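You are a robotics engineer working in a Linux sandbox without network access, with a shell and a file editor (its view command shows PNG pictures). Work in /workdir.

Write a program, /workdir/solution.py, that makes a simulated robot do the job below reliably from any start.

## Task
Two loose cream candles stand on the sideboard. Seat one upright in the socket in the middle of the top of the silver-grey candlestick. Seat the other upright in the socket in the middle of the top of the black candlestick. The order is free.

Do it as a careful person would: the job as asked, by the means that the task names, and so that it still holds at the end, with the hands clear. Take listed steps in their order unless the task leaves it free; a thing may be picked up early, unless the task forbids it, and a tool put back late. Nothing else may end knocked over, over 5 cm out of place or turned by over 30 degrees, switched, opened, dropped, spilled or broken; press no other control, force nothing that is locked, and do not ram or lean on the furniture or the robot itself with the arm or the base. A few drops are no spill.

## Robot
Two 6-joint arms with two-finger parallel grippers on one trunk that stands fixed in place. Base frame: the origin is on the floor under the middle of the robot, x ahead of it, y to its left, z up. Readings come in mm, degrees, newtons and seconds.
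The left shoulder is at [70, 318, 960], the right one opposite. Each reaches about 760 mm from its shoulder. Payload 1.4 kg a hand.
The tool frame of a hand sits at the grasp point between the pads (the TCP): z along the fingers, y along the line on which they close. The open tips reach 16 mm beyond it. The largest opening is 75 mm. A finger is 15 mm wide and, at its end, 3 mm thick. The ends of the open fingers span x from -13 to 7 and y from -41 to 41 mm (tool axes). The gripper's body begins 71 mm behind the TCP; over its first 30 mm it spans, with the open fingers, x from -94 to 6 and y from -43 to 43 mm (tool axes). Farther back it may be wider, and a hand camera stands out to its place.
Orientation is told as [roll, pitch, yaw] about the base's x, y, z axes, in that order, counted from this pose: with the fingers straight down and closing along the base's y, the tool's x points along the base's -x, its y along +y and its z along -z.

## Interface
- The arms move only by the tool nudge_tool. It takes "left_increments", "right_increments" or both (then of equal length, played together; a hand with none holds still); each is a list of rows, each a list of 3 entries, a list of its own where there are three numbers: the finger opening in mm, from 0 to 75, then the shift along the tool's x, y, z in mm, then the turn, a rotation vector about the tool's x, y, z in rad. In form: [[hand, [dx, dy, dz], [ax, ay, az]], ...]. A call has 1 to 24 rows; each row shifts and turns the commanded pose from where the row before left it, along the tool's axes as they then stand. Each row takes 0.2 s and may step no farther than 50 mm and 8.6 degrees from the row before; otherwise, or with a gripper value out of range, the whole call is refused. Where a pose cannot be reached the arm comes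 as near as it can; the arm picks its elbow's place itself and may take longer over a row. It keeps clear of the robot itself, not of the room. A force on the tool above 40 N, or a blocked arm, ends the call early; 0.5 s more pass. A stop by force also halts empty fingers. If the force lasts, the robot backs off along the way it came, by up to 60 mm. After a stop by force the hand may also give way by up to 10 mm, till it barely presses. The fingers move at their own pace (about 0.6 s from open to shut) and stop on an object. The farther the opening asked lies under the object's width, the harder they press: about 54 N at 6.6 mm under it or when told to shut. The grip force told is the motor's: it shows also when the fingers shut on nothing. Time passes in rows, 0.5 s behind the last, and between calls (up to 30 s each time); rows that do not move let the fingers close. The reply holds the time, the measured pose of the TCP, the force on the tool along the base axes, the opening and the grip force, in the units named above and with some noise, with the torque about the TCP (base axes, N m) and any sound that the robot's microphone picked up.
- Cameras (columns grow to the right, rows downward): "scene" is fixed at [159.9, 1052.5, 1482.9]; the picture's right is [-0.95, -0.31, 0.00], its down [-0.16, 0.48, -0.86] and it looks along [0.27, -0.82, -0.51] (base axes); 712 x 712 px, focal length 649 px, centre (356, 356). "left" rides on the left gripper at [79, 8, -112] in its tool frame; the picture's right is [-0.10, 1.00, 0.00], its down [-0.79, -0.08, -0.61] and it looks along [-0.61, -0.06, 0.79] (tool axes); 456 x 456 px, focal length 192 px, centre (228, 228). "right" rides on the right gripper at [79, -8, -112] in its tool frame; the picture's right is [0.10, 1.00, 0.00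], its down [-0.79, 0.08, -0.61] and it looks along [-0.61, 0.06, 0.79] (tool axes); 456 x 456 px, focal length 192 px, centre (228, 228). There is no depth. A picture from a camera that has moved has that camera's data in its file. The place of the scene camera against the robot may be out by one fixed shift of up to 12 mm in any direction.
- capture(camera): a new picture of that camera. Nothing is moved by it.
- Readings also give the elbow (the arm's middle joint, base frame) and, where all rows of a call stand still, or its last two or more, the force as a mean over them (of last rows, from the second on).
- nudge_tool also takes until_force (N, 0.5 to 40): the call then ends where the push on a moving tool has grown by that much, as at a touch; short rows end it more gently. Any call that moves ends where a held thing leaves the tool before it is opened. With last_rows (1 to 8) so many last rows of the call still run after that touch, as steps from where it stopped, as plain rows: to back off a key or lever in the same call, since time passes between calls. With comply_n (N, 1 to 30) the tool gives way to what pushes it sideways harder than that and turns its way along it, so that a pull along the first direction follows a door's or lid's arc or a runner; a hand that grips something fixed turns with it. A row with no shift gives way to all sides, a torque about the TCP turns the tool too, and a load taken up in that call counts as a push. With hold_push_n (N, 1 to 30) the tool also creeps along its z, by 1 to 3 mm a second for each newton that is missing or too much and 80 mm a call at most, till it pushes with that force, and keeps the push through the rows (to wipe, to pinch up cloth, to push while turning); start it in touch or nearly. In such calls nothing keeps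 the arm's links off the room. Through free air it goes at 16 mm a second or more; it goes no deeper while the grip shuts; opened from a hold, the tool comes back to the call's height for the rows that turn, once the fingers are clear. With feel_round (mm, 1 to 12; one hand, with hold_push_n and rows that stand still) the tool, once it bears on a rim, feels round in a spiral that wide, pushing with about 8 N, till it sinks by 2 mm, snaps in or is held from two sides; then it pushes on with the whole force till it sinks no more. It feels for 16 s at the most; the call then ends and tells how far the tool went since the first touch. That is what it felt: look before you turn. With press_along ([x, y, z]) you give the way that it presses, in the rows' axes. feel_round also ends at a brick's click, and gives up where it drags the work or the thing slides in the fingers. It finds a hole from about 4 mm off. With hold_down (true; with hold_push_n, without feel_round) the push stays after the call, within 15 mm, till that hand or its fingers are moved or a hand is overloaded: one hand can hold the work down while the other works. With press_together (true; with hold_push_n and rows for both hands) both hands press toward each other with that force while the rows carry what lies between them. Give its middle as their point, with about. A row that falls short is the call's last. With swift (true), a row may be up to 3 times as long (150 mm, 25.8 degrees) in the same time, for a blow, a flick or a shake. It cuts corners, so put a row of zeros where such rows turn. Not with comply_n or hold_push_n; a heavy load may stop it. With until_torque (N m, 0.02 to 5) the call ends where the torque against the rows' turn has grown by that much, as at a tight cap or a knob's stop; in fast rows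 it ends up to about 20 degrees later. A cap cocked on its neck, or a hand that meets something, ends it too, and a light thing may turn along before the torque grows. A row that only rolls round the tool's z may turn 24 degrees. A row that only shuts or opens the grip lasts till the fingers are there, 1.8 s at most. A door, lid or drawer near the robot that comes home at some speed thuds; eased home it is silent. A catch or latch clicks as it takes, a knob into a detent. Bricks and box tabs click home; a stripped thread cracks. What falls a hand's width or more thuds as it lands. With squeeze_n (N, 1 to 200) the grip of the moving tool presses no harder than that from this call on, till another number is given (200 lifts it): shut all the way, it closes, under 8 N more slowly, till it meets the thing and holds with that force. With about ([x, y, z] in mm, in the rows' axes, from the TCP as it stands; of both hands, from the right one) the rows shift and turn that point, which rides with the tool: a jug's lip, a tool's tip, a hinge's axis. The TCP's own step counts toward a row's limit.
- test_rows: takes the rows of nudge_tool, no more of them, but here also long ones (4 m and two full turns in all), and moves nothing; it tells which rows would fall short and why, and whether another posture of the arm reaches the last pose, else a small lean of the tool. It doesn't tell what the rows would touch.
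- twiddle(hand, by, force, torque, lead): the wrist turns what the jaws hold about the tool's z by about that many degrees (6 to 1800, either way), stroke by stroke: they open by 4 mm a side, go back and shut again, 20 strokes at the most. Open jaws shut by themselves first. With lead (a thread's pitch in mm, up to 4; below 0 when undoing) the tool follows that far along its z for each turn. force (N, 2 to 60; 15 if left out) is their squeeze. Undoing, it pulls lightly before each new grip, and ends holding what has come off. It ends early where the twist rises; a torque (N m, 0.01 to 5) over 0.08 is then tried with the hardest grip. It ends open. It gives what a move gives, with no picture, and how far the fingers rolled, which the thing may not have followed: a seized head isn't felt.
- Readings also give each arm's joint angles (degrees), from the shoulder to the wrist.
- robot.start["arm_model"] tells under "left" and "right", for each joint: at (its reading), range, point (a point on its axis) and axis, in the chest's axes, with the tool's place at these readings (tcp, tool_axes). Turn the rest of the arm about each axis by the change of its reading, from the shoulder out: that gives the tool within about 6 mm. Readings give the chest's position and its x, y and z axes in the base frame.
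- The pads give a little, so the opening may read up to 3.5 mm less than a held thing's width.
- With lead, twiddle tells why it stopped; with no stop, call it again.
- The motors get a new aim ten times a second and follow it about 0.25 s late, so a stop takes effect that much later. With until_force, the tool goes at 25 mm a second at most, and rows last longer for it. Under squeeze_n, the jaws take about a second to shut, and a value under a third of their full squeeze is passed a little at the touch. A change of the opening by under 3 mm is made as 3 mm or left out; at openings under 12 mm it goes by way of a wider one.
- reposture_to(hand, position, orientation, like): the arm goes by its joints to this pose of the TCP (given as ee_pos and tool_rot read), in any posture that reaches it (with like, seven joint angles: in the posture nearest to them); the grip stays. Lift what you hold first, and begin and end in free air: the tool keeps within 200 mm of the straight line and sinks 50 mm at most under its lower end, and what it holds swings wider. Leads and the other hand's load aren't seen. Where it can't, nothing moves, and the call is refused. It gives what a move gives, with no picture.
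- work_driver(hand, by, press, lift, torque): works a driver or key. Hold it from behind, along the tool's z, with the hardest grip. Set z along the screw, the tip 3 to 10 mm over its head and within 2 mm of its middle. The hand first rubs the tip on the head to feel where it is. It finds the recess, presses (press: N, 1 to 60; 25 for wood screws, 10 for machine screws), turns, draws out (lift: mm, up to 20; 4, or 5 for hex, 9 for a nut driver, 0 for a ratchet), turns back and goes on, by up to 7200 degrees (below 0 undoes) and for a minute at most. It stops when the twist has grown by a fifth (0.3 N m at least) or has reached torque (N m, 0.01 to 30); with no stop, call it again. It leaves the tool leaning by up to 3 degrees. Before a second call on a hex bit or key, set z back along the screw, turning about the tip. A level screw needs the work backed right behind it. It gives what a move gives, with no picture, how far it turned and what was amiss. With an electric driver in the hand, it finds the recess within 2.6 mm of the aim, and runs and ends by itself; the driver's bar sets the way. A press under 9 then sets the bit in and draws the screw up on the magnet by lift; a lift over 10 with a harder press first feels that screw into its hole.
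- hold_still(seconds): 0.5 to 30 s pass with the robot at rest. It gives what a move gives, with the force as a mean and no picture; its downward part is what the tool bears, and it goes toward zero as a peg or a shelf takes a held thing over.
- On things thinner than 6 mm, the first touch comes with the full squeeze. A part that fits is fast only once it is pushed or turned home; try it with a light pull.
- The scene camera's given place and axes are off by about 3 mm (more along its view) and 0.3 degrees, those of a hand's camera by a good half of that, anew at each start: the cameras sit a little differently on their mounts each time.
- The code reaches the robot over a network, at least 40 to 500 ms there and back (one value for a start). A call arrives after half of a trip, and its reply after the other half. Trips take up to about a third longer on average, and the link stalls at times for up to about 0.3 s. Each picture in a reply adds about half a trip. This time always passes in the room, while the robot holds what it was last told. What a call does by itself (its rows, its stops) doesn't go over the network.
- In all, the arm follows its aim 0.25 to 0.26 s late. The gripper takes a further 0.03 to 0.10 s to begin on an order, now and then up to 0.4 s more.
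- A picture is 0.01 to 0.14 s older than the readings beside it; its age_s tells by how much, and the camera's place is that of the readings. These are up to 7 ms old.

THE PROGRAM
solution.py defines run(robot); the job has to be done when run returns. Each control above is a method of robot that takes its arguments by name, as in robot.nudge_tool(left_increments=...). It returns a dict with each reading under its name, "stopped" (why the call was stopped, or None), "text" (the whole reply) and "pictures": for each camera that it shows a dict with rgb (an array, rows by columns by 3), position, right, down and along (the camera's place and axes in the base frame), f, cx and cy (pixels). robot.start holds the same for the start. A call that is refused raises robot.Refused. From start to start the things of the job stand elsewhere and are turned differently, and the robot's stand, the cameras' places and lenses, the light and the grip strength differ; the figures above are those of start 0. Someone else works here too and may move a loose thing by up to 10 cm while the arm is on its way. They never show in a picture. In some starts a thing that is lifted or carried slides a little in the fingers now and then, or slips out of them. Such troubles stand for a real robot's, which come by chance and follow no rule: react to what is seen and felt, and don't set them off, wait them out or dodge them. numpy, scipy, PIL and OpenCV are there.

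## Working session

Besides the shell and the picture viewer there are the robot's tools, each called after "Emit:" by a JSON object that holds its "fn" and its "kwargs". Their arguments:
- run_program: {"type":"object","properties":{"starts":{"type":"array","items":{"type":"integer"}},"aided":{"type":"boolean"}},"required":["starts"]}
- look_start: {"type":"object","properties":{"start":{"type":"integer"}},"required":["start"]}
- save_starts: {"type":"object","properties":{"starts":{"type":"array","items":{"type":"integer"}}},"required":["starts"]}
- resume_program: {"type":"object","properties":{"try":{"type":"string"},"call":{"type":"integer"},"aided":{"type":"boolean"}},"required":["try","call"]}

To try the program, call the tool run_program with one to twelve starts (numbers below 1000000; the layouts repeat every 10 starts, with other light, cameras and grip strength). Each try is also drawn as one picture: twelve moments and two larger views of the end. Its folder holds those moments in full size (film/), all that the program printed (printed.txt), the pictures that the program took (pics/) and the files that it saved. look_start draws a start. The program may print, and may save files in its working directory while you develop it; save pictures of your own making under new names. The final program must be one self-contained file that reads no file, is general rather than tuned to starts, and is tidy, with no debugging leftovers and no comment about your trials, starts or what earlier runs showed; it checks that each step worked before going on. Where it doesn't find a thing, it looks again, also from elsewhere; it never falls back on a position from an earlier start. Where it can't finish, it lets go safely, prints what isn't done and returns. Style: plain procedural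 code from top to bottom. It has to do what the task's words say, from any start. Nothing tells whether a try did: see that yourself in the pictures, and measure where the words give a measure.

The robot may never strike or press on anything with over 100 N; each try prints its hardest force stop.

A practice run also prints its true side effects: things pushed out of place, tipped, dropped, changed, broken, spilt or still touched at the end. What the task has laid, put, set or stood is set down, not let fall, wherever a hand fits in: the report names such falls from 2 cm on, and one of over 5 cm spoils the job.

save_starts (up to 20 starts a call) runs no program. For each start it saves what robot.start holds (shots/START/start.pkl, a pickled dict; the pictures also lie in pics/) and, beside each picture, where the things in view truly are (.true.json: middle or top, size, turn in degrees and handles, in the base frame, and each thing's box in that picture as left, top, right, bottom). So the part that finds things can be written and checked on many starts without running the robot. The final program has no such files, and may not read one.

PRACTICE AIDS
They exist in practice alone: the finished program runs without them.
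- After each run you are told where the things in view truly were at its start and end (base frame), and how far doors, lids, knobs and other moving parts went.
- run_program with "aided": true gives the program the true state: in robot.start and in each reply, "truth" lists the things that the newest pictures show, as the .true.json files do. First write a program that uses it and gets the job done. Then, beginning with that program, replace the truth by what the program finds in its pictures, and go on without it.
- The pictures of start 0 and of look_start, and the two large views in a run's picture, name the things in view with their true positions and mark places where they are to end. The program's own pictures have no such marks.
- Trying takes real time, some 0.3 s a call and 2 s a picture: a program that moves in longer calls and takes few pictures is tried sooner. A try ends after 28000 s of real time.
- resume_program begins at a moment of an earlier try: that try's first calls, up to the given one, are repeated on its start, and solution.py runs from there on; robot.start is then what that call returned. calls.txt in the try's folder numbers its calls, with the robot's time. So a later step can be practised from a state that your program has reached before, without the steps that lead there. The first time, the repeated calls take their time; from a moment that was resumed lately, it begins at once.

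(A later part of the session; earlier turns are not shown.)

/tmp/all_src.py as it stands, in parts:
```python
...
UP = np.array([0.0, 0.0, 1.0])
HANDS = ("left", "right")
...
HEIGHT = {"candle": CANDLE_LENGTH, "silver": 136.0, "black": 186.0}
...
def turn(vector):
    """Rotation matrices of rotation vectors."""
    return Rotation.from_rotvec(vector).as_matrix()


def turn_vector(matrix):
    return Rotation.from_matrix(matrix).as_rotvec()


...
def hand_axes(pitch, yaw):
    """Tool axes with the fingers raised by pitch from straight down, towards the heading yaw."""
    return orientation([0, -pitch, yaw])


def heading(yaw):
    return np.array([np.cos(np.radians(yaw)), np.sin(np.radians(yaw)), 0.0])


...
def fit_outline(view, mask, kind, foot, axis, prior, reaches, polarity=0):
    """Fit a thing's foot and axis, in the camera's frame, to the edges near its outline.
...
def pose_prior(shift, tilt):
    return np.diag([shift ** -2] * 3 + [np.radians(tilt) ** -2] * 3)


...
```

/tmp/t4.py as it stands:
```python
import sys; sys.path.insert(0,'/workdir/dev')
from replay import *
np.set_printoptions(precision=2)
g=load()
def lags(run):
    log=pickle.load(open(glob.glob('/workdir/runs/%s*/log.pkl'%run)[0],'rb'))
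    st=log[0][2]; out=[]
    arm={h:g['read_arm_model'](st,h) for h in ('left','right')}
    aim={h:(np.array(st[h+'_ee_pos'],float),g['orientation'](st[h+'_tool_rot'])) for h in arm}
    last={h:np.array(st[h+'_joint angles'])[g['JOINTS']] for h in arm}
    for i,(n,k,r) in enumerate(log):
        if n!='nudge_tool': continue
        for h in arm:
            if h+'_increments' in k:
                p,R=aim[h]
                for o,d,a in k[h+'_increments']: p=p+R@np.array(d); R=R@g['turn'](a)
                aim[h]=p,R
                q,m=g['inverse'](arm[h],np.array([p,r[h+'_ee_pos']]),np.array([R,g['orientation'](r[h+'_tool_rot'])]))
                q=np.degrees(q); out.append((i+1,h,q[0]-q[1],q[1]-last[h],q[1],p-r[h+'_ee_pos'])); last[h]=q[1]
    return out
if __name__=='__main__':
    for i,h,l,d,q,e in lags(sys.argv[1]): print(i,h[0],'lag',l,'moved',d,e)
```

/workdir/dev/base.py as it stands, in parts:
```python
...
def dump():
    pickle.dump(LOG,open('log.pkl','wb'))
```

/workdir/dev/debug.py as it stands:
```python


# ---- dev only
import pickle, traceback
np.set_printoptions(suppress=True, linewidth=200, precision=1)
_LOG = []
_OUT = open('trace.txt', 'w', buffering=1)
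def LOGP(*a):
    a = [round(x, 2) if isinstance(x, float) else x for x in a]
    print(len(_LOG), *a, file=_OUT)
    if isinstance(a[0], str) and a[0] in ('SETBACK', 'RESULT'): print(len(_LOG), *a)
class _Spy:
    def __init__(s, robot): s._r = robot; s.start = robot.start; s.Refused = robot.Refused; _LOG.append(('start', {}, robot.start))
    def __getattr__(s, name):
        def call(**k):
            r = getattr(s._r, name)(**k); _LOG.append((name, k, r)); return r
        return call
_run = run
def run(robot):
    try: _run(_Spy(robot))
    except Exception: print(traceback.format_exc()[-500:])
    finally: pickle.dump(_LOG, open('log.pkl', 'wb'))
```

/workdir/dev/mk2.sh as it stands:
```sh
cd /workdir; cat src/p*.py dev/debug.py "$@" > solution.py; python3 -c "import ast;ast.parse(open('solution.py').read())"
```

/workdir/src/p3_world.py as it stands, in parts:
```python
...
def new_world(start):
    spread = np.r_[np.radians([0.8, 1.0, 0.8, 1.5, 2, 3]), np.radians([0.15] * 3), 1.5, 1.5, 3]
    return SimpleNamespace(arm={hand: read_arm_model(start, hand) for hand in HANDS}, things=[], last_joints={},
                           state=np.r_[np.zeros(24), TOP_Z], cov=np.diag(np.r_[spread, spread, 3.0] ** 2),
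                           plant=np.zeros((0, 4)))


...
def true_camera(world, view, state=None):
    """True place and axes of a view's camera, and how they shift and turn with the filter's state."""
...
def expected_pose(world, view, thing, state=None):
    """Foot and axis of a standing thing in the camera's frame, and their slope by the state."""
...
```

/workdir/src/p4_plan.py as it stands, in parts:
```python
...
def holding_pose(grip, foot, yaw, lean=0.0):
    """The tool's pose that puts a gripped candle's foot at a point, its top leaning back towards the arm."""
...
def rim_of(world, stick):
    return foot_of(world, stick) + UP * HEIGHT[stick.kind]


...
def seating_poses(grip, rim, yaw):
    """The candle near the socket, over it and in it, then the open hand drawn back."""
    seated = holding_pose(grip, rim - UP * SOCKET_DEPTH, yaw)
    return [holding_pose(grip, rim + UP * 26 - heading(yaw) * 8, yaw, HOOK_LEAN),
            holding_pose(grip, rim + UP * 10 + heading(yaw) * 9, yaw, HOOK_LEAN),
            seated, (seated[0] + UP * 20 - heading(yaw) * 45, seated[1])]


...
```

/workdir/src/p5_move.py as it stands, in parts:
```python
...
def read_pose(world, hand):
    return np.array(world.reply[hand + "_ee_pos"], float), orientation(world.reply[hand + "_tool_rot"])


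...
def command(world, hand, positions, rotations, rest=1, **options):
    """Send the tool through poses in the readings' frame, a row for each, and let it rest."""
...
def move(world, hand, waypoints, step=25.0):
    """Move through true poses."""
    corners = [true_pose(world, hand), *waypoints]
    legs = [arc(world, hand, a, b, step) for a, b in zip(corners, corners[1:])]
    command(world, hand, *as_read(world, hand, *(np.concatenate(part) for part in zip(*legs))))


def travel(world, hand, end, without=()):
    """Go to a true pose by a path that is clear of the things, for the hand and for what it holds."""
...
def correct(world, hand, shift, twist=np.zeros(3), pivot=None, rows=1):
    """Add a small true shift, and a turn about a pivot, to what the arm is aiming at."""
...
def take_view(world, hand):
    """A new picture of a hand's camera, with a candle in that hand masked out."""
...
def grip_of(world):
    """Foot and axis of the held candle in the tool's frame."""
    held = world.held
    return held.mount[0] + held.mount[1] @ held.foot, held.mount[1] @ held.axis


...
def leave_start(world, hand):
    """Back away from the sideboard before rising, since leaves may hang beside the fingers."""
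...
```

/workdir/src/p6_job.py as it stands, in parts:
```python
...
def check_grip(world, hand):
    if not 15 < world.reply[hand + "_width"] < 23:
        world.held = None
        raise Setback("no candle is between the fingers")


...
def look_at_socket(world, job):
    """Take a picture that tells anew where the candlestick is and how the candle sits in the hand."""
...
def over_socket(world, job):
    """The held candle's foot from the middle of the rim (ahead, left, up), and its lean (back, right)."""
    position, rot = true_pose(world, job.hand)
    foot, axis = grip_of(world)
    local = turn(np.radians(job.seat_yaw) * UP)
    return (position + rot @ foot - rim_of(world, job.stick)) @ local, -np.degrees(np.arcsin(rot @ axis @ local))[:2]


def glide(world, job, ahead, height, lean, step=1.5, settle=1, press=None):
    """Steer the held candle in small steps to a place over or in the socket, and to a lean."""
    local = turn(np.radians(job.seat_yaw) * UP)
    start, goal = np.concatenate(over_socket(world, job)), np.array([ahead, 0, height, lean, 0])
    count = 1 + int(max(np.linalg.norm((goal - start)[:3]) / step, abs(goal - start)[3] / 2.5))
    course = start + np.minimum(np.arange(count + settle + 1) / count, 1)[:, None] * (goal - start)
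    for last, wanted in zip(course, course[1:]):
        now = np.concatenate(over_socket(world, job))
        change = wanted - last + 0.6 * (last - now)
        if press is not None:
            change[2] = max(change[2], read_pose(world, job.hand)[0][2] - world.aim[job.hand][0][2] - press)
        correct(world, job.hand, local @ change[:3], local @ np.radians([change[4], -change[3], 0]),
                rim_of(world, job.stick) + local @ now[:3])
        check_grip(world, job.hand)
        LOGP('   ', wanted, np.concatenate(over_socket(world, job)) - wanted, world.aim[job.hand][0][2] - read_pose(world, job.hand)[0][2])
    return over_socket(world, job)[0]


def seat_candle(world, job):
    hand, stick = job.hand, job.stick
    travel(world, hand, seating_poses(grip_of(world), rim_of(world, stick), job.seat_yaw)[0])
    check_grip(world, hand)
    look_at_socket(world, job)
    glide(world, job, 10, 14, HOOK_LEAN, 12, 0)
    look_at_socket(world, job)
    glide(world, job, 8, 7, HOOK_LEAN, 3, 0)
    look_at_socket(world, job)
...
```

```bash
cd /workdir && python3 -c "import matplotlib; print(matplotlib.__version__)"; cat > /tmp/t5.py <<'EOF'
import sys; sys.path.insert(0,'/tmp')
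from t4 import *
for i,h,l,d,q,e in lags('008_start40'):
    if 150<i<226: print(i,'q',q[1:4],'lag',l[1:4],'moved',d[1:4],'  ', l[[0,4,5]])
EOF
python3 /tmp/t5.py
```

```text
152 q [ 9.02 96.14  7.34] lag [ 0.46 -0.13 -0.83] moved [ 0.02  0.04 -0.87]    [0.15 0.18 0.05]
153 q [ 8.98 97.62  6.31] lag [ 0.15 -0.26 -0.48] moved [-0.05  1.48 -1.03]    [0.2  0.29 0.12]
154 q [ 9.   98.39  6.02] lag [-0.37 -0.03 -0.71] moved [ 0.02  0.77 -0.29]    [0.24 0.33 0.18]
156 q [ 8.81 98.76  5.84] lag [-0.59  0.28 -1.01] moved [-0.19  0.38 -0.18]    [0.19 0.27 0.24]
157 q [  8.19 100.     4.78] lag [-0.52 -0.09 -0.61] moved [-0.62  1.23 -1.06]    [0.25 0.45 0.12]
158 q [  7.68 100.81   4.09] lag [-0.46 -0.36 -0.21] moved [-0.51  0.81 -0.69]    [0.21 0.22 0.09]
159 q [  7.4  101.12   4.06] lag [-0.44 -0.38 -0.18] moved [-0.28  0.32 -0.04]    [0.19 0.19 0.1 ]
160 q [  7.16 101.44   3.98] lag [-0.44 -0.41 -0.09] moved [-0.24  0.31 -0.08]    [0.2  0.19 0.12]
161 q [  6.87 101.81   3.9 ] lag [-0.41 -0.5   0.06] moved [-0.29  0.37 -0.08]    [0.13 0.2  0.16]
162 q [  6.79 101.84   4.04] lag [-0.56 -0.3   0.02] moved [-0.08  0.03  0.15]    [0.1  0.16 0.15]
163 q [  6.44 102.24   3.79] lag [-0.55 -0.32  0.3 ] moved [-0.35  0.4  -0.25]    [0.11 0.15 0.17]
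164 q [  6.42 102.24   3.81] lag [-0.56 -0.3   0.46] moved [-0.02 -0.    0.02]    [0.05 0.09 0.15]
166 q [  6.43 102.26   3.79] lag [-0.18 -0.96  1.32] moved [ 0.    0.02 -0.02]    [0.1  0.09 0.17]
167 q [  6.46 101.37   5.36] lag [ 0.4  -1.14  1.11] moved [ 0.03 -0.89  1.57]    [ 0.06 -0.08  0.17]
168 q [ 6.92 99.71  7.83] lag [ 0.7  -1.28  0.51] moved [ 0.47 -1.66  2.47]    [ 0.02 -0.19 -0.11]
169 q [ 7.88 98.07  9.03] lag [ 0.5  -0.93  0.28] moved [ 0.96 -1.65  1.2 ]    [-0.06 -0.14 -0.16]
170 q [ 8.5  96.4  10.98] lag [ 0.56 -0.99  0.33] moved [ 0.62 -1.66  1.96]    [-0.03 -0.24 -0.16]
171 q [ 9.1  94.5  13.28] lag [ 0.73 -1.    0.18] moved [ 0.6 -1.9  2.3]    [-0.01  0.04 -0.11]
172 q [ 9.97 92.54 15.29] lag [ 0.76 -1.28  0.51] moved [ 0.87 -1.97  2.01]    [-0.06 -0.07 -0.25]
173 q [10.89 90.44 17.39] lag [ 0.73 -1.29  0.64] moved [ 0.92 -2.1   2.1 ]    [-0.11 -0.22 -0.25]
174 q [11.58 88.68 19.36] lag [ 0.92 -1.67  0.99] moved [ 0.69 -1.76  1.97]    [-0.09 -0.23 -0.26]
175 q [12.41 86.45 21.98] lag [ 1.12 -1.77  0.76] moved [ 0.83 -2.24  2.61]    [-0.07 -0.04 -0.21]
176 q [13.99 83.06 24.89] lag [ 0.67 -0.84  0.13] moved [ 1.58 -3.38  2.91]    [-0.13 -0.15 -0.33]
178 q [14.33 81.93 26.09] lag [ 0.82 -1.27  0.49] moved [ 0.35 -1.14  1.2 ]    [-0.16 -0.28 -0.39]
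179 q [14.73 80.66 27.26] lag [ 1.01 -1.56  0.83] moved [ 0.4  -1.27  1.17]    [-0.1   0.01 -0.24]
180 q [15.39 78.78 29.17] lag [ 1.07 -1.64  0.79] moved [ 0.66 -1.88  1.91]    [-0.13 -0.   -0.3 ]
181 q [16.3  76.57 31.11] lag [ 0.86 -1.22  0.48] moved [ 0.9  -2.22  1.94]    [-0.26 -0.25 -0.21]
182 q [16.53 75.5  32.25] lag [ 1.16 -1.76  0.84] moved [ 0.23 -1.07  1.13]    [-0.27 -0.33 -0.17]
183 q [17.47 73.13 34.28] lag [ 1.03 -1.41  0.57] moved [ 0.94 -2.37  2.03]    [-0.25 -0.27 -0.09]
184 q [18.12 71.42 35.74] lag [ 1.11 -1.73  0.87] moved [ 0.65 -1.71  1.46]    [-0.3  -0.43 -0.13]
185 q [18.98 68.97 37.93] lag [ 0.99 -1.23  0.41] moved [ 0.86 -2.45  2.19]    [-0.32 -0.48 -0.1 ]
186 q [19.88 66.56 40.02] lag [ 0.95 -1.18  0.28] moved [ 0.9  -2.41  2.09]    [-0.11 -0.19 -0.12]
187 q [20.72 64.37 41.67] lag [ 0.95 -1.26  0.44] moved [ 0.84 -2.19  1.65]    [-0.04 -0.09 -0.14]
188 q [21.4  62.49 43.08] lag [ 1.23 -1.9   1.11] moved [ 0.68 -1.88  1.4 ]    [ 0.02 -0.   -0.2 ]
189 q [22.6  59.5  45.67] lag [ 1.23 -1.91  1.  ] moved [ 1.2  -2.99  2.59]    [ 0.04  0.07 -0.28]
190 q [22.89 58.54 46.43] lag [ 1.26 -2.17  1.12] moved [ 0.29 -0.96  0.76]    [ 0.05  0.09 -0.28]
191 q [23.42 57.01 47.34] lag [ 0.91 -1.33  0.68] moved [ 0.53 -1.53  0.9 ]    [ 0.    0.07 -0.32]
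192 q [23.53 56.01 48.33] lag [ 1.09 -1.6   0.66] moved [ 0.11 -1.    0.99]    [-0.01  0.07 -0.34]
193 q [24.06 54.36 49.35] lag [ 1.04 -1.4   0.56] moved [ 0.52 -1.65  1.03]    [ 0.04  0.13 -0.32]
194 q [24.67 52.77 50.33] lag [ 1.03 -1.68  0.85] moved [ 0.61 -1.59  0.98]    [ 0.05  0.15 -0.34]
195 q [25.1  51.42 51.35] lag [ 0.95 -1.54  0.69] moved [ 0.43 -1.35  1.02]    [ 0.06  0.19 -0.36]
196 q [25.44 50.47 51.78] lag [ 0.92 -1.68  0.97] moved [ 0.34 -0.95  0.43]    [-0.05 -0.04 -0.26]
197 q [25.78 48.89 53.12] lag [ 0.88 -1.13  0.42] moved [ 0.34 -1.59  1.34]    [ 0.07 -0.08 -0.23]
198 q [26.69 46.73 54.38] lag [ 0.85 -1.38  0.68] moved [ 0.91 -2.16  1.25]    [ 0.02 -0.11 -0.08]
199 q [27.35 44.82 55.62] lag [ 0.7  -1.03  0.46] moved [ 0.66 -1.9   1.24]    [-0.09 -0.26 -0.07]
200 q [27.6  43.65 56.63] lag [ 1.13 -1.81  0.7 ] moved [ 0.26 -1.17  1.02]    [-0.19 -0.4  -0.06]
201 q [27.97 42.26 57.34] lag [ 1.58 -2.4   1.1 ] moved [ 0.37 -1.39  0.7 ]    [-0.11 -0.24 -0.11]
202 q [30.02 37.62 60.13] lag [ 1.26 -1.81  0.74] moved [ 2.05 -4.64  2.8 ]    [-0.04 -0.17 -0.06]
203 q [31.95 33.03 62.69] lag [ 0.91 -1.12  0.49] moved [ 1.93 -4.59  2.56]    [-0.1  -0.21 -0.12]
204 q [34.32 27.51 66.04] lag [ 1.05 -1.59  0.69] moved [ 2.37 -5.52  3.34]    [-0.03 -0.12 -0.11]
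205 q [37.09 21.48 69.5 ] lag [ 1.98 -3.48  1.7 ] moved [ 2.77 -6.03  3.46]    [-0.02 -0.07 -0.15]
206 q [39.26 18.   71.85] lag [1.46 0.   1.41] moved [ 2.17 -3.48  2.36]    [-0.1  -0.01 -0.17]
207 q [39.46 18.   72.09] lag [1.84 0.   2.09] moved [0.2  0.   0.24]    [-0.04  0.1  -0.2 ]
208 q [35.49 25.46 67.52] lag [ 1.41 -3.81  1.28] moved [-3.98  7.46 -4.57]    [ 0.05  0.14 -0.22]
209 q [32.86 31.72 63.49] lag [-0.36 -0.42 -0.37] moved [-2.63  6.25 -4.03]    [ 0.07  0.3  -0.22]
210 q [31.   36.49 61.09] lag [-0.97  0.37 -1.22] moved [-1.86  4.77 -2.4 ]    [ 0.1   0.39 -0.23]
211 q [27.56 44.46 55.68] lag [-0.43 -0.62 -0.38] moved [-3.44  7.97 -5.41]    [ 0.06  0.17 -0.18]
212 q [26.37 47.65 53.78] lag [-0.58 -0.09 -0.82] moved [-1.19  3.19 -1.9 ]    [ 0.05  0.01 -0.13]
213 q [25.31 50.82 51.57] lag [-0.46 -0.41 -0.54] moved [-1.06  3.16 -2.21]    [ 0.07  0.05 -0.03]
214 q [24.49 53.46 49.85] lag [-0.5  -0.34 -0.64] moved [-0.82  2.64 -1.72]    [ 0.03 -0.13  0.  ]
215 q [23.46 56.41 47.6 ] lag [-0.31 -0.56 -0.31] moved [-1.03  2.95 -2.25]    [ 0.13  0.05 -0.07]
216 q [23.19 57.85 46.54] lag [-0.45 -0.33 -0.33] moved [-0.27  1.44 -1.06]    [0.15 0.16 0.  ]
218 q [22.7  60.05 45.03] lag [-0.56 -0.27 -0.45] moved [-0.49  2.21 -1.51]    [ 0.13  0.06 -0.03]
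219 q [22.08 62.01 43.7 ] lag [-0.59  0.03 -0.8 ] moved [-0.62  1.95 -1.33]    [ 0.05 -0.01 -0.06]
220 q [21.32 64.84 41.62] lag [-0.39 -0.52 -0.5 ] moved [-0.75  2.83 -2.08]    [ 0.02 -0.05 -0.07]
221 q [21.25 65.99 40.45] lag [-0.7   0.1  -0.77] moved [-0.08  1.15 -1.17]    [-0.02 -0.09 -0.08]
222 q [20.63 68.48 38.68] lag [-0.63 -0.2  -0.6 ] moved [-0.62  2.49 -1.77]    [-0.07 -0.13 -0.11]
223 q [20.15 70.21 37.42] lag [-0.56 -0.14 -0.75] moved [-0.48  1.74 -1.26]    [-0.03 -0.1  -0.08]
224 q [19.81 72.22 35.76] lag [-0.5  -0.38 -0.56] moved [-0.34  2.   -1.66]    [-0.07 -0.13 -0.11]
225 q [14.55 72.97 40.27] lag [-0.3  -0.41  0.71] moved [-5.26  0.75  4.51]    [-0.04  0.04  0.04]Traceback (most recent call last):
  File "<string>", line 1, in <module>
    import matplotlib; print(matplotlib.__version__)
    ^^^^^^^^^^^^^^^^^
ModuleNotFoundError: No module named 'matplotlib'
```

```bash
cd /workdir && cat > dev/e6.py <<'EOF'
def _run(robot):
    world = new_world(robot.start)
    world.robot, world.reply, world.held, world.view = robot, robot.start, None, {}
    world.aim = {hand: read_pose(world, hand) for hand in HANDS}
    world.opening = {hand: robot.start[hand + "_width"] for hand in HANDS}
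    h='left'
    leave_start(world, h)
    top=np.array([490.,280,1160]); R=hand_axes(62,0)
    def series(name,step,n,rest=1,rows=1):
        move(world,h,[(top+UP*15,R)]); move(world,h,[(top,R)])
        LOGP('##',name)
        for i in range(n):
            a=world.aim[h]
            command(world,h,[a[0]+np.array(step)*(k+1)/rows for k in range(rows)],[a[1]]*rows,rest)
            LOGP('  ',read_pose(world,h)[0]-world.aim[h][0],np.degrees(turn_vector(read_pose(world,h)[1]@world.aim[h][1].T)),world.reply['left_contact_force'])
    series('still',[0,0,0],5)
    series('1mm',[0,0,-1],20)
    series('1mm again',[0,0,-1],20)
    series('0.3mm',[0,0,-.3],16)
    series('3mm',[0,0,-3],12)
    series('3mm 4 rows',[0,0,-3],12,rows=4)
    series('3mm rest5',[0,0,-3],12,rest=5)
    series('back 1mm',[-1,0,0],14)
EOF
sh dev/mk2.sh dev/e6.py
```

```text
(no output)
```

Emit:
{"fn": "run_program", "kwargs": {"starts": [56], "aided": true}}

```text
start 56: the program ran to its end; ended at 164 s after 128 calls; force stops 0; side effects: none; picture: runs/009_start56/film.png
truly, at the start (base frame, mm): candle middle [420.0, 189.0, 917.0], turned 64.0 degrees; candlestick middle [512.0, 270.0, 948.0], turned -47.0 degrees; candle middle [484.0, 52.0, 917.0], turned 137.0 degrees; candlestick middle [519.0, -62.0, 973.0], turned 138.0 degrees; potted orchid middle [561.0, -363.0, 1053.0], turned -90.0 degrees; sideboard top drawer middle [513.0, -250.0, 651.0], slid to 0.0 (shut 0.0, open 300.0)
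truly, at the end (base frame, mm): candle middle [420.0, 189.0, 917.0], turned 64.0 degrees; candlestick middle [512.0, 270.0, 948.0], turned -47.0 degrees; candle middle [484.0, 52.0, 917.0], turned 137.0 degrees; candlestick middle [519.0, -62.0, 973.0], turned 138.0 degrees; potted orchid middle [561.0, -363.0, 1053.0], turned -90.0 degrees; sideboard top drawer middle [513.0, -250.0, 651.0], slid to 0.0 (shut 0.0, open 300.0)
truly, parts that move: sideboard top drawer slides from 0 (shut) to 300 (open) mm: 0 at the start, 0 to 0 on the way, 0 at the end
```

```bash
cd /workdir && python3 - <<'EOF'
import re
cur=None;D={}
for l in open('runs/009_start56/trace.txt'):
    if '##' in l: cur=l.split('##')[1].strip(); D[cur]=[]
    else: D[cur].append([float(x) for x in re.findall(r'-?\d+\.\d*',l)])
import numpy as np
np.set_printoptions(suppress=True,linewidth=250,precision=1)
for k,v in D.items():
    v=np.array(v); print(k)
    for n,j in (('x',0),('y',1),('z',2),('ry',4),('fz',8)): print('  ',n,v[:,j])
EOF
```

```text
still
   x [1.3 1.2 1.2 1.2 1.2]
   y [1.1 1.  1.  0.9 0.9]
   z [-4.3 -4.3 -4.3 -4.3 -4.3]
   ry [0.9 0.9 0.9 0.9 0.9]
   fz [2.6 1.9 2.6 2.8 2.4]
1mm
   x [1.5 1.9 0.7 1.4 1.5 1.4 1.5 1.4 1.1 1.  1.1 1.6 1.5 1.3 1.6 1.5 1.4 1.6 1.8 1.4]
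   y [ 0.8  0.5  0.3  0.4  0.6  0.4  0.3  0.2  0.4  0.3  0.4  0.4  0.2  0.1  0.1  0.2  0.1 -0.  -0.1 -0.1]
   z [-3.8 -3.9 -3.3 -2.9 -3.2 -3.1 -3.2 -3.6 -3.8 -3.7 -3.4 -2.  -2.9 -3.8 -3.1 -4.2 -3.2 -2.6 -4.  -4. ]
   ry [0.9 0.9 0.8 0.7 0.7 0.8 0.8 0.8 0.8 0.8 0.7 0.6 0.7 0.8 0.7 0.8 0.8 0.7 0.8 0.8]
   fz [2.7 3.4 2.3 1.7 3.9 2.  3.4 3.2 2.  2.  2.8 2.9 3.4 2.4 2.1 2.3 3.1 2.7 2.3 2.4]
1mm again
   x [1.5 1.5 2.1 1.8 2.  1.8 2.  2.  1.8 1.8 1.4 1.3 1.7 1.2 1.2 1.4 1.3 1.2 1.5 1.6]
   y [ 0.3  0.4  0.2  0.2  0.5  0.3  0.2  0.1  0.1 -0.   0.3  0.3 -0.   0.2  0.2 -0.  -0.  -0.3 -0.  -0.2]
   z [-3.  -3.2 -3.3 -3.6 -3.5 -3.8 -3.7 -3.9 -4.1 -4.4 -4.3 -3.3 -3.5 -4.4 -3.4 -4.  -3.1 -3.6 -3.6 -4.1]
   ry [1.  1.  1.  1.  1.  1.  1.  1.  1.1 1.  1.  1.  0.9 1.  1.  1.  1.  0.9 0.9 0.9]
   fz [2.4 3.3 2.  2.4 2.4 3.2 3.5 2.5 2.4 2.3 2.5 2.8 1.6 2.1 1.9 2.9 2.  2.7 3.2 3.5]
0.3mm
   x [2.6 2.6 2.9 2.8 1.7 1.6 1.9 1.7 1.7 1.7 1.5 1.5 1.8 1.7 1.7 1.7]
   y [-0.4 -0.5 -0.5 -0.5  0.1  0.1 -0.2 -0.2 -0.2 -0.2  0.7  0.2 -0.3 -0.3 -0.3 -0.3]
   z [-5.1 -4.8 -5.3 -5.  -5.  -4.7 -4.2 -4.5 -4.3 -4.  -4.6 -4.4 -4.4 -4.1 -4.7 -4.4]
   ry [1.1 1.1 1.1 1.1 1.1 1.1 1.  1.  1.  1.  1.  1.  1.  1.  1.  1. ]
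   fz [2.7 3.3 4.1 3.2 3.7 3.3 2.4 3.7 2.2 2.9 1.6 2.6 2.4 3.4 2.4 2.2]
3mm
   x [0.7 0.4 1.3 0.9 0.9 0.5 0.7 0.8 0.7 1.  1.7 1.8]
   y [-0.1 -0.2 -0.  -0.2  0.3 -0.2 -0.1 -0.2 -0.1 -0.1 -0.1 -0.6]
   z [-4.1 -4.  -4.3 -4.3 -4.3 -4.3 -4.4 -3.5 -3.5 -3.5 -3.3 -4. ]
   ry [1.  1.  1.  1.  1.  1.  1.  1.  1.  1.  0.9 1. ]
   fz [2.1 2.9 2.8 2.6 2.3 2.3 2.9 3.1 1.3 2.5 2.5 3.5]
3mm 4 rows
   x [1.6 1.6 1.7 2.1 2.2 2.2 2.1 2.  2.1 2.5 2.6 2.7]
   y [ 0.1  0.5 -0.3 -0.5 -0.3 -0.2 -0.1 -0.1 -0.2 -0.3  0.2 -0.3]
   z [-4.6 -4.5 -4.  -4.9 -5.7 -4.5 -4.6 -4.2 -4.9 -4.1 -6.5 -6.7]
   ry [0.8 0.8 0.7 0.8 0.9 0.8 0.7 0.7 0.7 0.6 0.8 0.9]
   fz [3.3 2.3 2.8 2.5 2.9 1.9 2.7 2.6 2.  2.6 2.3 2.1]
3mm rest5
   x [2.8 2.6 2.4 2.2 1.8 2.  2.  2.5 2.3 2.5 2.2 2.3]
   y [ 0.5  0.5  0.6  0.5  0.6  0.1  0.2  0.7 -0.2 -0.2 -0.  -0. ]
   z [-6.5 -6.8 -5.8 -5.7 -5.9 -5.9 -6.  -5.3 -5.8 -6.  -5.2 -5.1]
   ry [0.9 0.9 0.9 0.9 1.  0.9 1.  0.9 1.  1.  1.  0.9]
   fz [1.7 2.4 1.7 3.  2.6 2.8 2.5 2.7 2.8 1.7 2.2 1.7]
back 1mm
   x [3.  3.5 3.  3.2 3.7 3.5 3.4 3.2 4.2 3.1 4.  3.9 3.4 3.9]
   y [-0.2 -0.1 -0.2 -0.2 -0.3 -0.1 -0.2  0.1  0.1  0.1  0.1  0.2  0.1  0.1]
   z [-6.3 -5.4 -4.3 -5.5 -4.8 -4.7 -4.2 -4.8 -4.8 -5.1 -5.1 -4.3 -4.8 -3.4]
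   ry [0.8 0.6 0.5 0.6 0.5 0.5 0.4 0.4 0.4 0.5 0.5 0.4 0.4 0.2]
   fz [2.8 1.8 2.7 2.9 3.2 3.5 4.4 2.7 1.6 3.  3.  2.7 2.6 2.4]
```

```bash
cd /workdir && python3 - <<'EOF'
p='/workdir/src/p6_job.py'; s=open(p).read()
a=s.index('def glide('); b=s.index('def seat_candle(')
s=s[:a]+'''def glide(world, job, ahead, height, lean, step=1.5, settle=0, gain=0.35):
    """Steer the held candle in small steps to a place over or in the socket; False if it sticks on the way."""
    local = turn(np.radians(job.seat_yaw) * UP)
    start, goal = job.course, np.array([ahead, 0, height, lean, 0])
    count = 1 + int(max(np.linalg.norm((goal - start)[:3]) / step, abs(goal - start)[3] / 2.5))
    for share in np.minimum(np.arange(1, count + settle + 1) / count, 1):
        now, wanted = np.concatenate(over_socket(world, job)), start + share * (goal - start)
        change = wanted - job.course + gain * (job.course - now)
        correct(world, job.hand, local @ change[:3], local @ np.radians([change[4], -change[3], 0]),
                rim_of(world, job.stick) + local @ now[:3])
        job.course = wanted
        check_grip(world, job.hand)
        error = np.concatenate(over_socket(world, job)) - wanted
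        LOGP('   ', wanted[[0, 2, 3]], error[:4], world.aim[job.hand][0][2] - read_pose(world, job.hand)[0][2])
        if wanted[2] < 0 and error[2] > 4.5:
            return False
    return True


'''+s[b:]
open(p,'w').write(s)
EOF
cat > dev/e7.py <<'EOF'
STRAT={
 'A':(15,[(8,7,15,3),(5,2.3,15,1.5),(-1.5,.8,15,1.5),None,(-.5,-2.8,13,1.5),(0,-5,6,1.5),(0,-9,0,2),(0,-16,0,2.5)]),
 'B':(24,[(8,8,24,3),(5,3,24,1.5),(-1.5,1.8,24,1.5),None,(-1,-1,16,1.5),(-.5,-3,10,1.5),(0,-6,4,1.5),(0,-9,0,2),(0,-16,0,2.5)]),
 'C':(12,[(1.2,7,12,3),(1.2,0,12,1.5),None,(0,-3.5,12,1.5),(0,-5,6,1.5),(0,-9,0,2),(0,-16,0,2.5)]),
 'D':(15,[(5,7,15,3),(4,-1.5,15,1.5),None,(-2.5,-2.5,15,1.5),None,(0,-5,6,1.5),(0,-9,0,2),(0,-16,0,2.5)]),
}
def stick_now(world,job):
    view=take_view(world,job.hand)
    foot,axis,sl=expected_pose(world,view,job.stick)
    fit=fit_outline(view,view.mask,job.stick.kind,foot,axis,pose_prior(1,1.5),(4,3,2,1.5,1.5))
    cam=true_camera(world,view)[1]; local=turn(np.radians(job.seat_yaw)*UP)
    H=HEIGHT[job.stick.kind]
    LOGP('stick moved',cam@(fit.foot+H*fit.axis-foot-H*axis)@local,fit.support)
def seat_candle(world,job):
    hand,stick=job.hand,job.stick
    order=list('ABCD'*2); k=int(world.robot.start['left_ee_pos'][0]*10)%4; order=order[k:]+order[:k]
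    for n,name in enumerate(order):
        lean,path=STRAT[name]
        pose=holding_pose(grip_of(world),rim_of(world,stick)+UP*26+heading(job.seat_yaw)*(path[0][0]+2),job.seat_yaw,lean)
        if n==0: travel(world,hand,seating_poses(grip_of(world),rim_of(world,stick),job.seat_yaw)[0])
        move(world,hand,[pose],10)
        look_at_socket(world,job)
        job.course=np.concatenate(over_socket(world,job))
        glide(world,job,path[0][0]+1,14,lean,5)
        look_at_socket(world,job)
        ok=True
        for j,p in enumerate(path):
            if p is None: stick_now(world,job); continue
            ok=glide(world,job,*p)
            if j==0: look_at_socket(world,job)
            if not ok: break
        stick_now(world,job)
        LOGP('RES',name,stick.kind,ok,over_socket(world,job)[0])
        print(name+'-+'[ok],end=' ')
        job.course=np.concatenate(over_socket(world,job))
        glide(world,job,0,12,job.course[3],6)
    raise SystemExit
def run(robot):
    try: _run(_Spy(robot))
    except SystemExit: print()
    except Exception: print(traceback.format_exc()[-500:])
    finally: pickle.dump(_LOG, open('log.pkl', 'wb'))
EOF
sh dev/mk2.sh dev/e7.py
```

```text
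(no output)
```

Emit:
{"fn": "run_program", "kwargs": {"starts": [40,41,42,43,44,45,46,47], "aided": true}}

```text
start 40: the program ran to its end; ended at 357 s after 306 calls; force stops 0; side effects: candle is still touched; picture: runs/010_start40/film.png
truly, at the start (base frame, mm): candle middle [441.0, 383.0, 917.0], turned -172.0 degrees; candlestick middle [561.0, 437.0, 948.0], turned -1.0 degrees; candle middle [559.0, 186.0, 917.0], turned -32.0 degrees; candlestick middle [452.0, 77.0, 973.0], turned 82.0 degrees; potted orchid middle [561.0, -270.0, 1053.0], turned -90.0 degrees; sideboard top drawer middle [513.0, -250.0, 651.0], slid to 0.0 (shut 0.0, open 300.0); round ornament middle [550.0, 700.0, 965.0], turned -90.0 degrees
truly, at the end (base frame, mm): candle middle [441.0, 383.0, 917.0], turned -172.0 degrees; candlestick middle [561.0, 437.0, 948.0], turned -1.0 degrees; candle middle [449.0, 77.0, 1116.0], turned -53.0 degrees; candlestick middle [452.0, 77.0, 973.0], turned 82.0 degrees; potted orchid middle [561.0, -270.0, 1053.0], turned -90.0 degrees; candle middle [520.0, -650.0, 1017.0], turned -90.0 degrees
truly, parts that move: sideboard top drawer slides from 0 (shut) to 300 (open) mm: 0 at the start, 0 to 0 on the way, 0 at the end
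B+ C- D+ A+ B+ C- D+ A+

start 41: the program ran to its end; ended at 251 s after 248 calls; force stops 0; side effects: candle is still touched; picture: runs/010_start41/film.png
truly, at the start (base frame, mm): candle middle [500.0, 86.0, 917.0], turned -108.0 degrees; candlestick middle [399.0, 141.0, 948.0], turned 63.0 degrees; candle middle [405.0, 18.0, 917.0], turned 63.0 degrees; candlestick middle [566.0, -164.0, 973.0], turned -140.0 degrees; potted orchid middle [462.0, -426.0, 1053.0], turned -90.0 degrees; sideboard top drawer middle [513.0, -250.0, 651.0], slid to 0.0 (shut 0.0, open 300.0); candlestick middle [520.0, -650.0, 938.0], turned -90.0 degrees; candle middle [520.0, -650.0, 1017.0], turned -90.0 degrees
truly, at the end (base frame, mm): candle middle [500.0, 86.0, 917.0], turned -108.0 degrees; candlestick middle [399.0, 141.0, 948.0], turned 63.0 degrees; candle middle [555.0, -167.0, 1113.0], turned 37.0 degrees; candlestick middle [566.0, -164.0, 973.0], turned -140.0 degrees; potted orchid middle [462.0, -426.0, 1053.0], turned -90.0 degrees
truly, parts that move: sideboard top drawer slides from 0 (shut) to 300 (open) mm: 0 at the start, 0 to 0 on the way, 0 at the end
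A- B+ C- D- A- B- C- D-

start 42: the program ran to its end; ended at 385 s after 300 calls; force stops 0; side effects: candle is still touched; picture: runs/010_start42/film.png
truly, at the start (base frame, mm): candle middle [443.0, 335.0, 917.0], turned 113.0 degrees; candlestick middle [552.0, 185.0, 948.0], turned -166.0 degrees; candle middle [458.0, 177.0, 917.0], turned -99.0 degrees; candlestick middle [455.0, 79.0, 973.0], turned 100.0 degrees; potted orchid middle [561.0, -295.0, 1053.0], turned -90.0 degrees; sideboard top drawer middle [513.0, -200.0, 651.0], slid to 0.0 (shut 0.0, open 300.0); round ornament middle [550.0, 750.0, 965.0], turned -90.0 degrees; candlestick middle [520.0, -600.0, 938.0], turned -90.0 degrees; candle middle [520.0, -600.0, 1017.0], turned -90.0 degrees
truly, at the end (base frame, mm): candle middle [443.0, 335.0, 917.0], turned 113.0 degrees; candlestick middle [552.0, 185.0, 948.0], turned -166.0 degrees; candle middle [459.0, 76.0, 1116.0], turned -107.0 degrees; candlestick middle [455.0, 79.0, 973.0], turned 100.0 degrees; potted orchid middle [561.0, -295.0, 1053.0], turned -90.0 degrees; candle middle [520.0, -600.0, 1017.0], turned -90.0 degrees
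truly, parts that move: sideboard top drawer slides from 0 (shut) to 300 (open) mm: 0 at the start, 0 to 0 on the way, 0 at the end
A- B+ C- D+ A+ B+ C- D+

start 43: the program ran to its end; ended at 345 s after 316 calls; force stops 0; side effects: candle is still touched; picture: runs/010_start43/film.png
truly, at the start (base frame, mm): candle middle [425.0, 211.0, 917.0], turned 6.0 degrees; candlestick middle [498.0, 293.0, 948.0], turned 96.0 degrees; candle middle [391.0, -33.0, 917.0], turned -146.0 degrees; candlestick middle [490.0, -46.0, 973.0], turned 139.0 degrees; potted orchid middle [463.0, -426.0, 1053.0], turned -90.0 degrees; sideboard top drawer middle [513.0, -250.0, 651.0], slid to 0.0 (shut 0.0, open 300.0)
truly, at the end (base frame, mm): candle middle [494.0, 294.0, 1064.0], turned 22.0 degrees; candlestick middle [496.0, 293.0, 948.0], turned 96.0 degrees; candle middle [391.0, -33.0, 917.0], turned -146.0 degrees; candlestick middle [490.0, -46.0, 973.0], turned 139.0 degrees; potted orchid middle [463.0, -426.0, 1053.0], turned -90.0 degrees; round ornament middle [550.0, 700.0, 965.0], turned -90.0 degrees
truly, parts that move: sideboard top drawer slides from 0 (shut) to 300 (open) mm: 0 at the start, 0 to 0 on the way, 0 at the end
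D+ A- B+ C+ D+ A+ B+ C+

start 44: the program ran to its end; ended at 377 s after 324 calls; force stops 0; side effects: candle is still touched; picture: runs/010_start44/film.png
truly, at the start (base frame, mm): candle middle [448.0, 78.0, 917.0], turned -63.0 degrees; candlestick middle [468.0, 217.0, 948.0], turned 30.0 degrees; candle middle [442.0, 133.0, 917.0], turned -33.0 degrees; candlestick middle [437.0, -78.0, 973.0], turned 116.0 degrees; potted orchid middle [561.0, -348.0, 1053.0], turned -90.0 degrees; sideboard top drawer middle [513.0, -300.0, 651.0], slid to 0.0 (shut 0.0, open 300.0); round ornament middle [550.0, 650.0, 965.0], turned -90.0 degrees
truly, at the end (base frame, mm): candle middle [436.0, -78.0, 1115.0], turned -84.0 degrees; candlestick middle [468.0, 217.0, 948.0], turned 30.0 degrees; candle middle [442.0, 133.0, 917.0], turned -33.0 degrees; candlestick middle [437.0, -78.0, 973.0], turned 116.0 degrees; potted orchid middle [561.0, -348.0, 1053.0], turned -90.0 degrees
truly, parts that move: sideboard top drawer slides from 0 (shut) to 300 (open) mm: 0 at the start, 0 to 0 on the way, 0 at the end
C+ D+ A+ B+ C- D+ A+ B+

start 45: the program ran to its end; ended at 249 s after 248 calls; force stops 0; side effects: candle is still touched; picture: runs/010_start45/film.png
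truly, at the start (base frame, mm): candle middle [414.0, 108.0, 917.0], turned -14.0 degrees; candlestick middle [617.0, 29.0, 948.0], turned 177.0 degrees; candle middle [355.0, -163.0, 917.0], turned 145.0 degrees; candlestick middle [536.0, -126.0, 973.0], turned -124.0 degrees; potted orchid middle [511.0, -514.0, 1053.0], turned -90.0 degrees; candle middle [470.0, -700.0, 1017.0], turned -90.0 degrees; candlestick middle [470.0, -700.0, 938.0], turned -90.0 degrees; round ornament middle [500.0, 650.0, 965.0], turned -90.0 degrees
truly, at the end (base frame, mm): candle middle [603.0, 36.0, 1063.0], turned -5.0 degrees; candlestick middle [616.0, 30.0, 948.0], turned 178.0 degrees; candle middle [355.0, -163.0, 917.0], turned 145.0 degrees; candlestick middle [536.0, -126.0, 973.0], turned -124.0 degrees; potted orchid middle [511.0, -514.0, 1053.0], turned -90.0 degrees
C+ D- A- B- C+ D- A- B-

start 46: the program ran to its end; ended at 442 s after 319 calls; force stops 0; side effects: candle is still touched; picture: runs/010_start46/film.png
truly, at the start (base frame, mm): candle middle [420.0, 189.0, 917.0], turned 64.0 degrees; candlestick middle [512.0, 270.0, 948.0], turned -47.0 degrees; candle middle [484.0, 52.0, 917.0], turned 137.0 degrees; candlestick middle [519.0, -62.0, 973.0], turned 138.0 degrees; potted orchid middle [561.0, -363.0, 1053.0], turned -90.0 degrees; sideboard top drawer middle [513.0, -250.0, 651.0], slid to 0.0 (shut 0.0, open 300.0)
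truly, at the end (base frame, mm): candle middle [507.0, 269.0, 1064.0], turned 69.0 degrees; candlestick middle [511.0, 270.0, 948.0], turned -47.0 degrees; candle middle [484.0, 52.0, 917.0], turned 137.0 degrees; candlestick middle [519.0, -62.0, 973.0], turned 138.0 degrees; potted orchid middle [561.0, -363.0, 1053.0], turned -90.0 degrees; round ornament middle [550.0, 700.0, 965.0], turned -90.0 degrees
truly, parts that move: sideboard top drawer slides from 0 (shut) to 300 (open) mm: 0 at the start, 0 to 0 on the way, 0 at the end
C+ D+ A- B+ C+ D+ A+ B+

start 47: the program ran to its end; ended at 285 s after 228 calls; force stops 0; side effects: candle is still touched; picture: runs/010_start47/film.png
truly, at the start (base frame, mm): candle middle [619.0, 291.0, 917.0], turned -53.0 degrees; candlestick middle [664.0, 382.0, 948.0], turned -39.0 degrees; candle middle [549.0, 28.0, 917.0], turned 89.0 degrees; candlestick middle [635.0, -39.0, 973.0], turned -72.0 degrees; potted orchid middle [611.0, -333.0, 1053.0], turned -90.0 degrees; sideboard top drawer middle [563.0, -300.0, 651.0], slid to 0.0 (shut 0.0, open 300.0)
truly, at the end (base frame, mm): candle middle [652.0, 379.0, 1064.0], turned -47.0 degrees; candlestick middle [661.0, 381.0, 948.0], turned -41.0 degrees; candle middle [549.0, 28.0, 917.0], turned 89.0 degrees; candlestick middle [635.0, -39.0, 973.0], turned -72.0 degrees; round ornament middle [600.0, 650.0, 965.0], turned -90.0 degrees; potted orchid middle [611.0, -333.0, 1053.0], turned -90.0 degrees
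truly, parts that move: sideboard top drawer slides from 0 (shut) to 300 (open) mm: 0 at the start, 0 to 0 on the way, 0 at the end
A- B- C- D- A- B- C- D-
```

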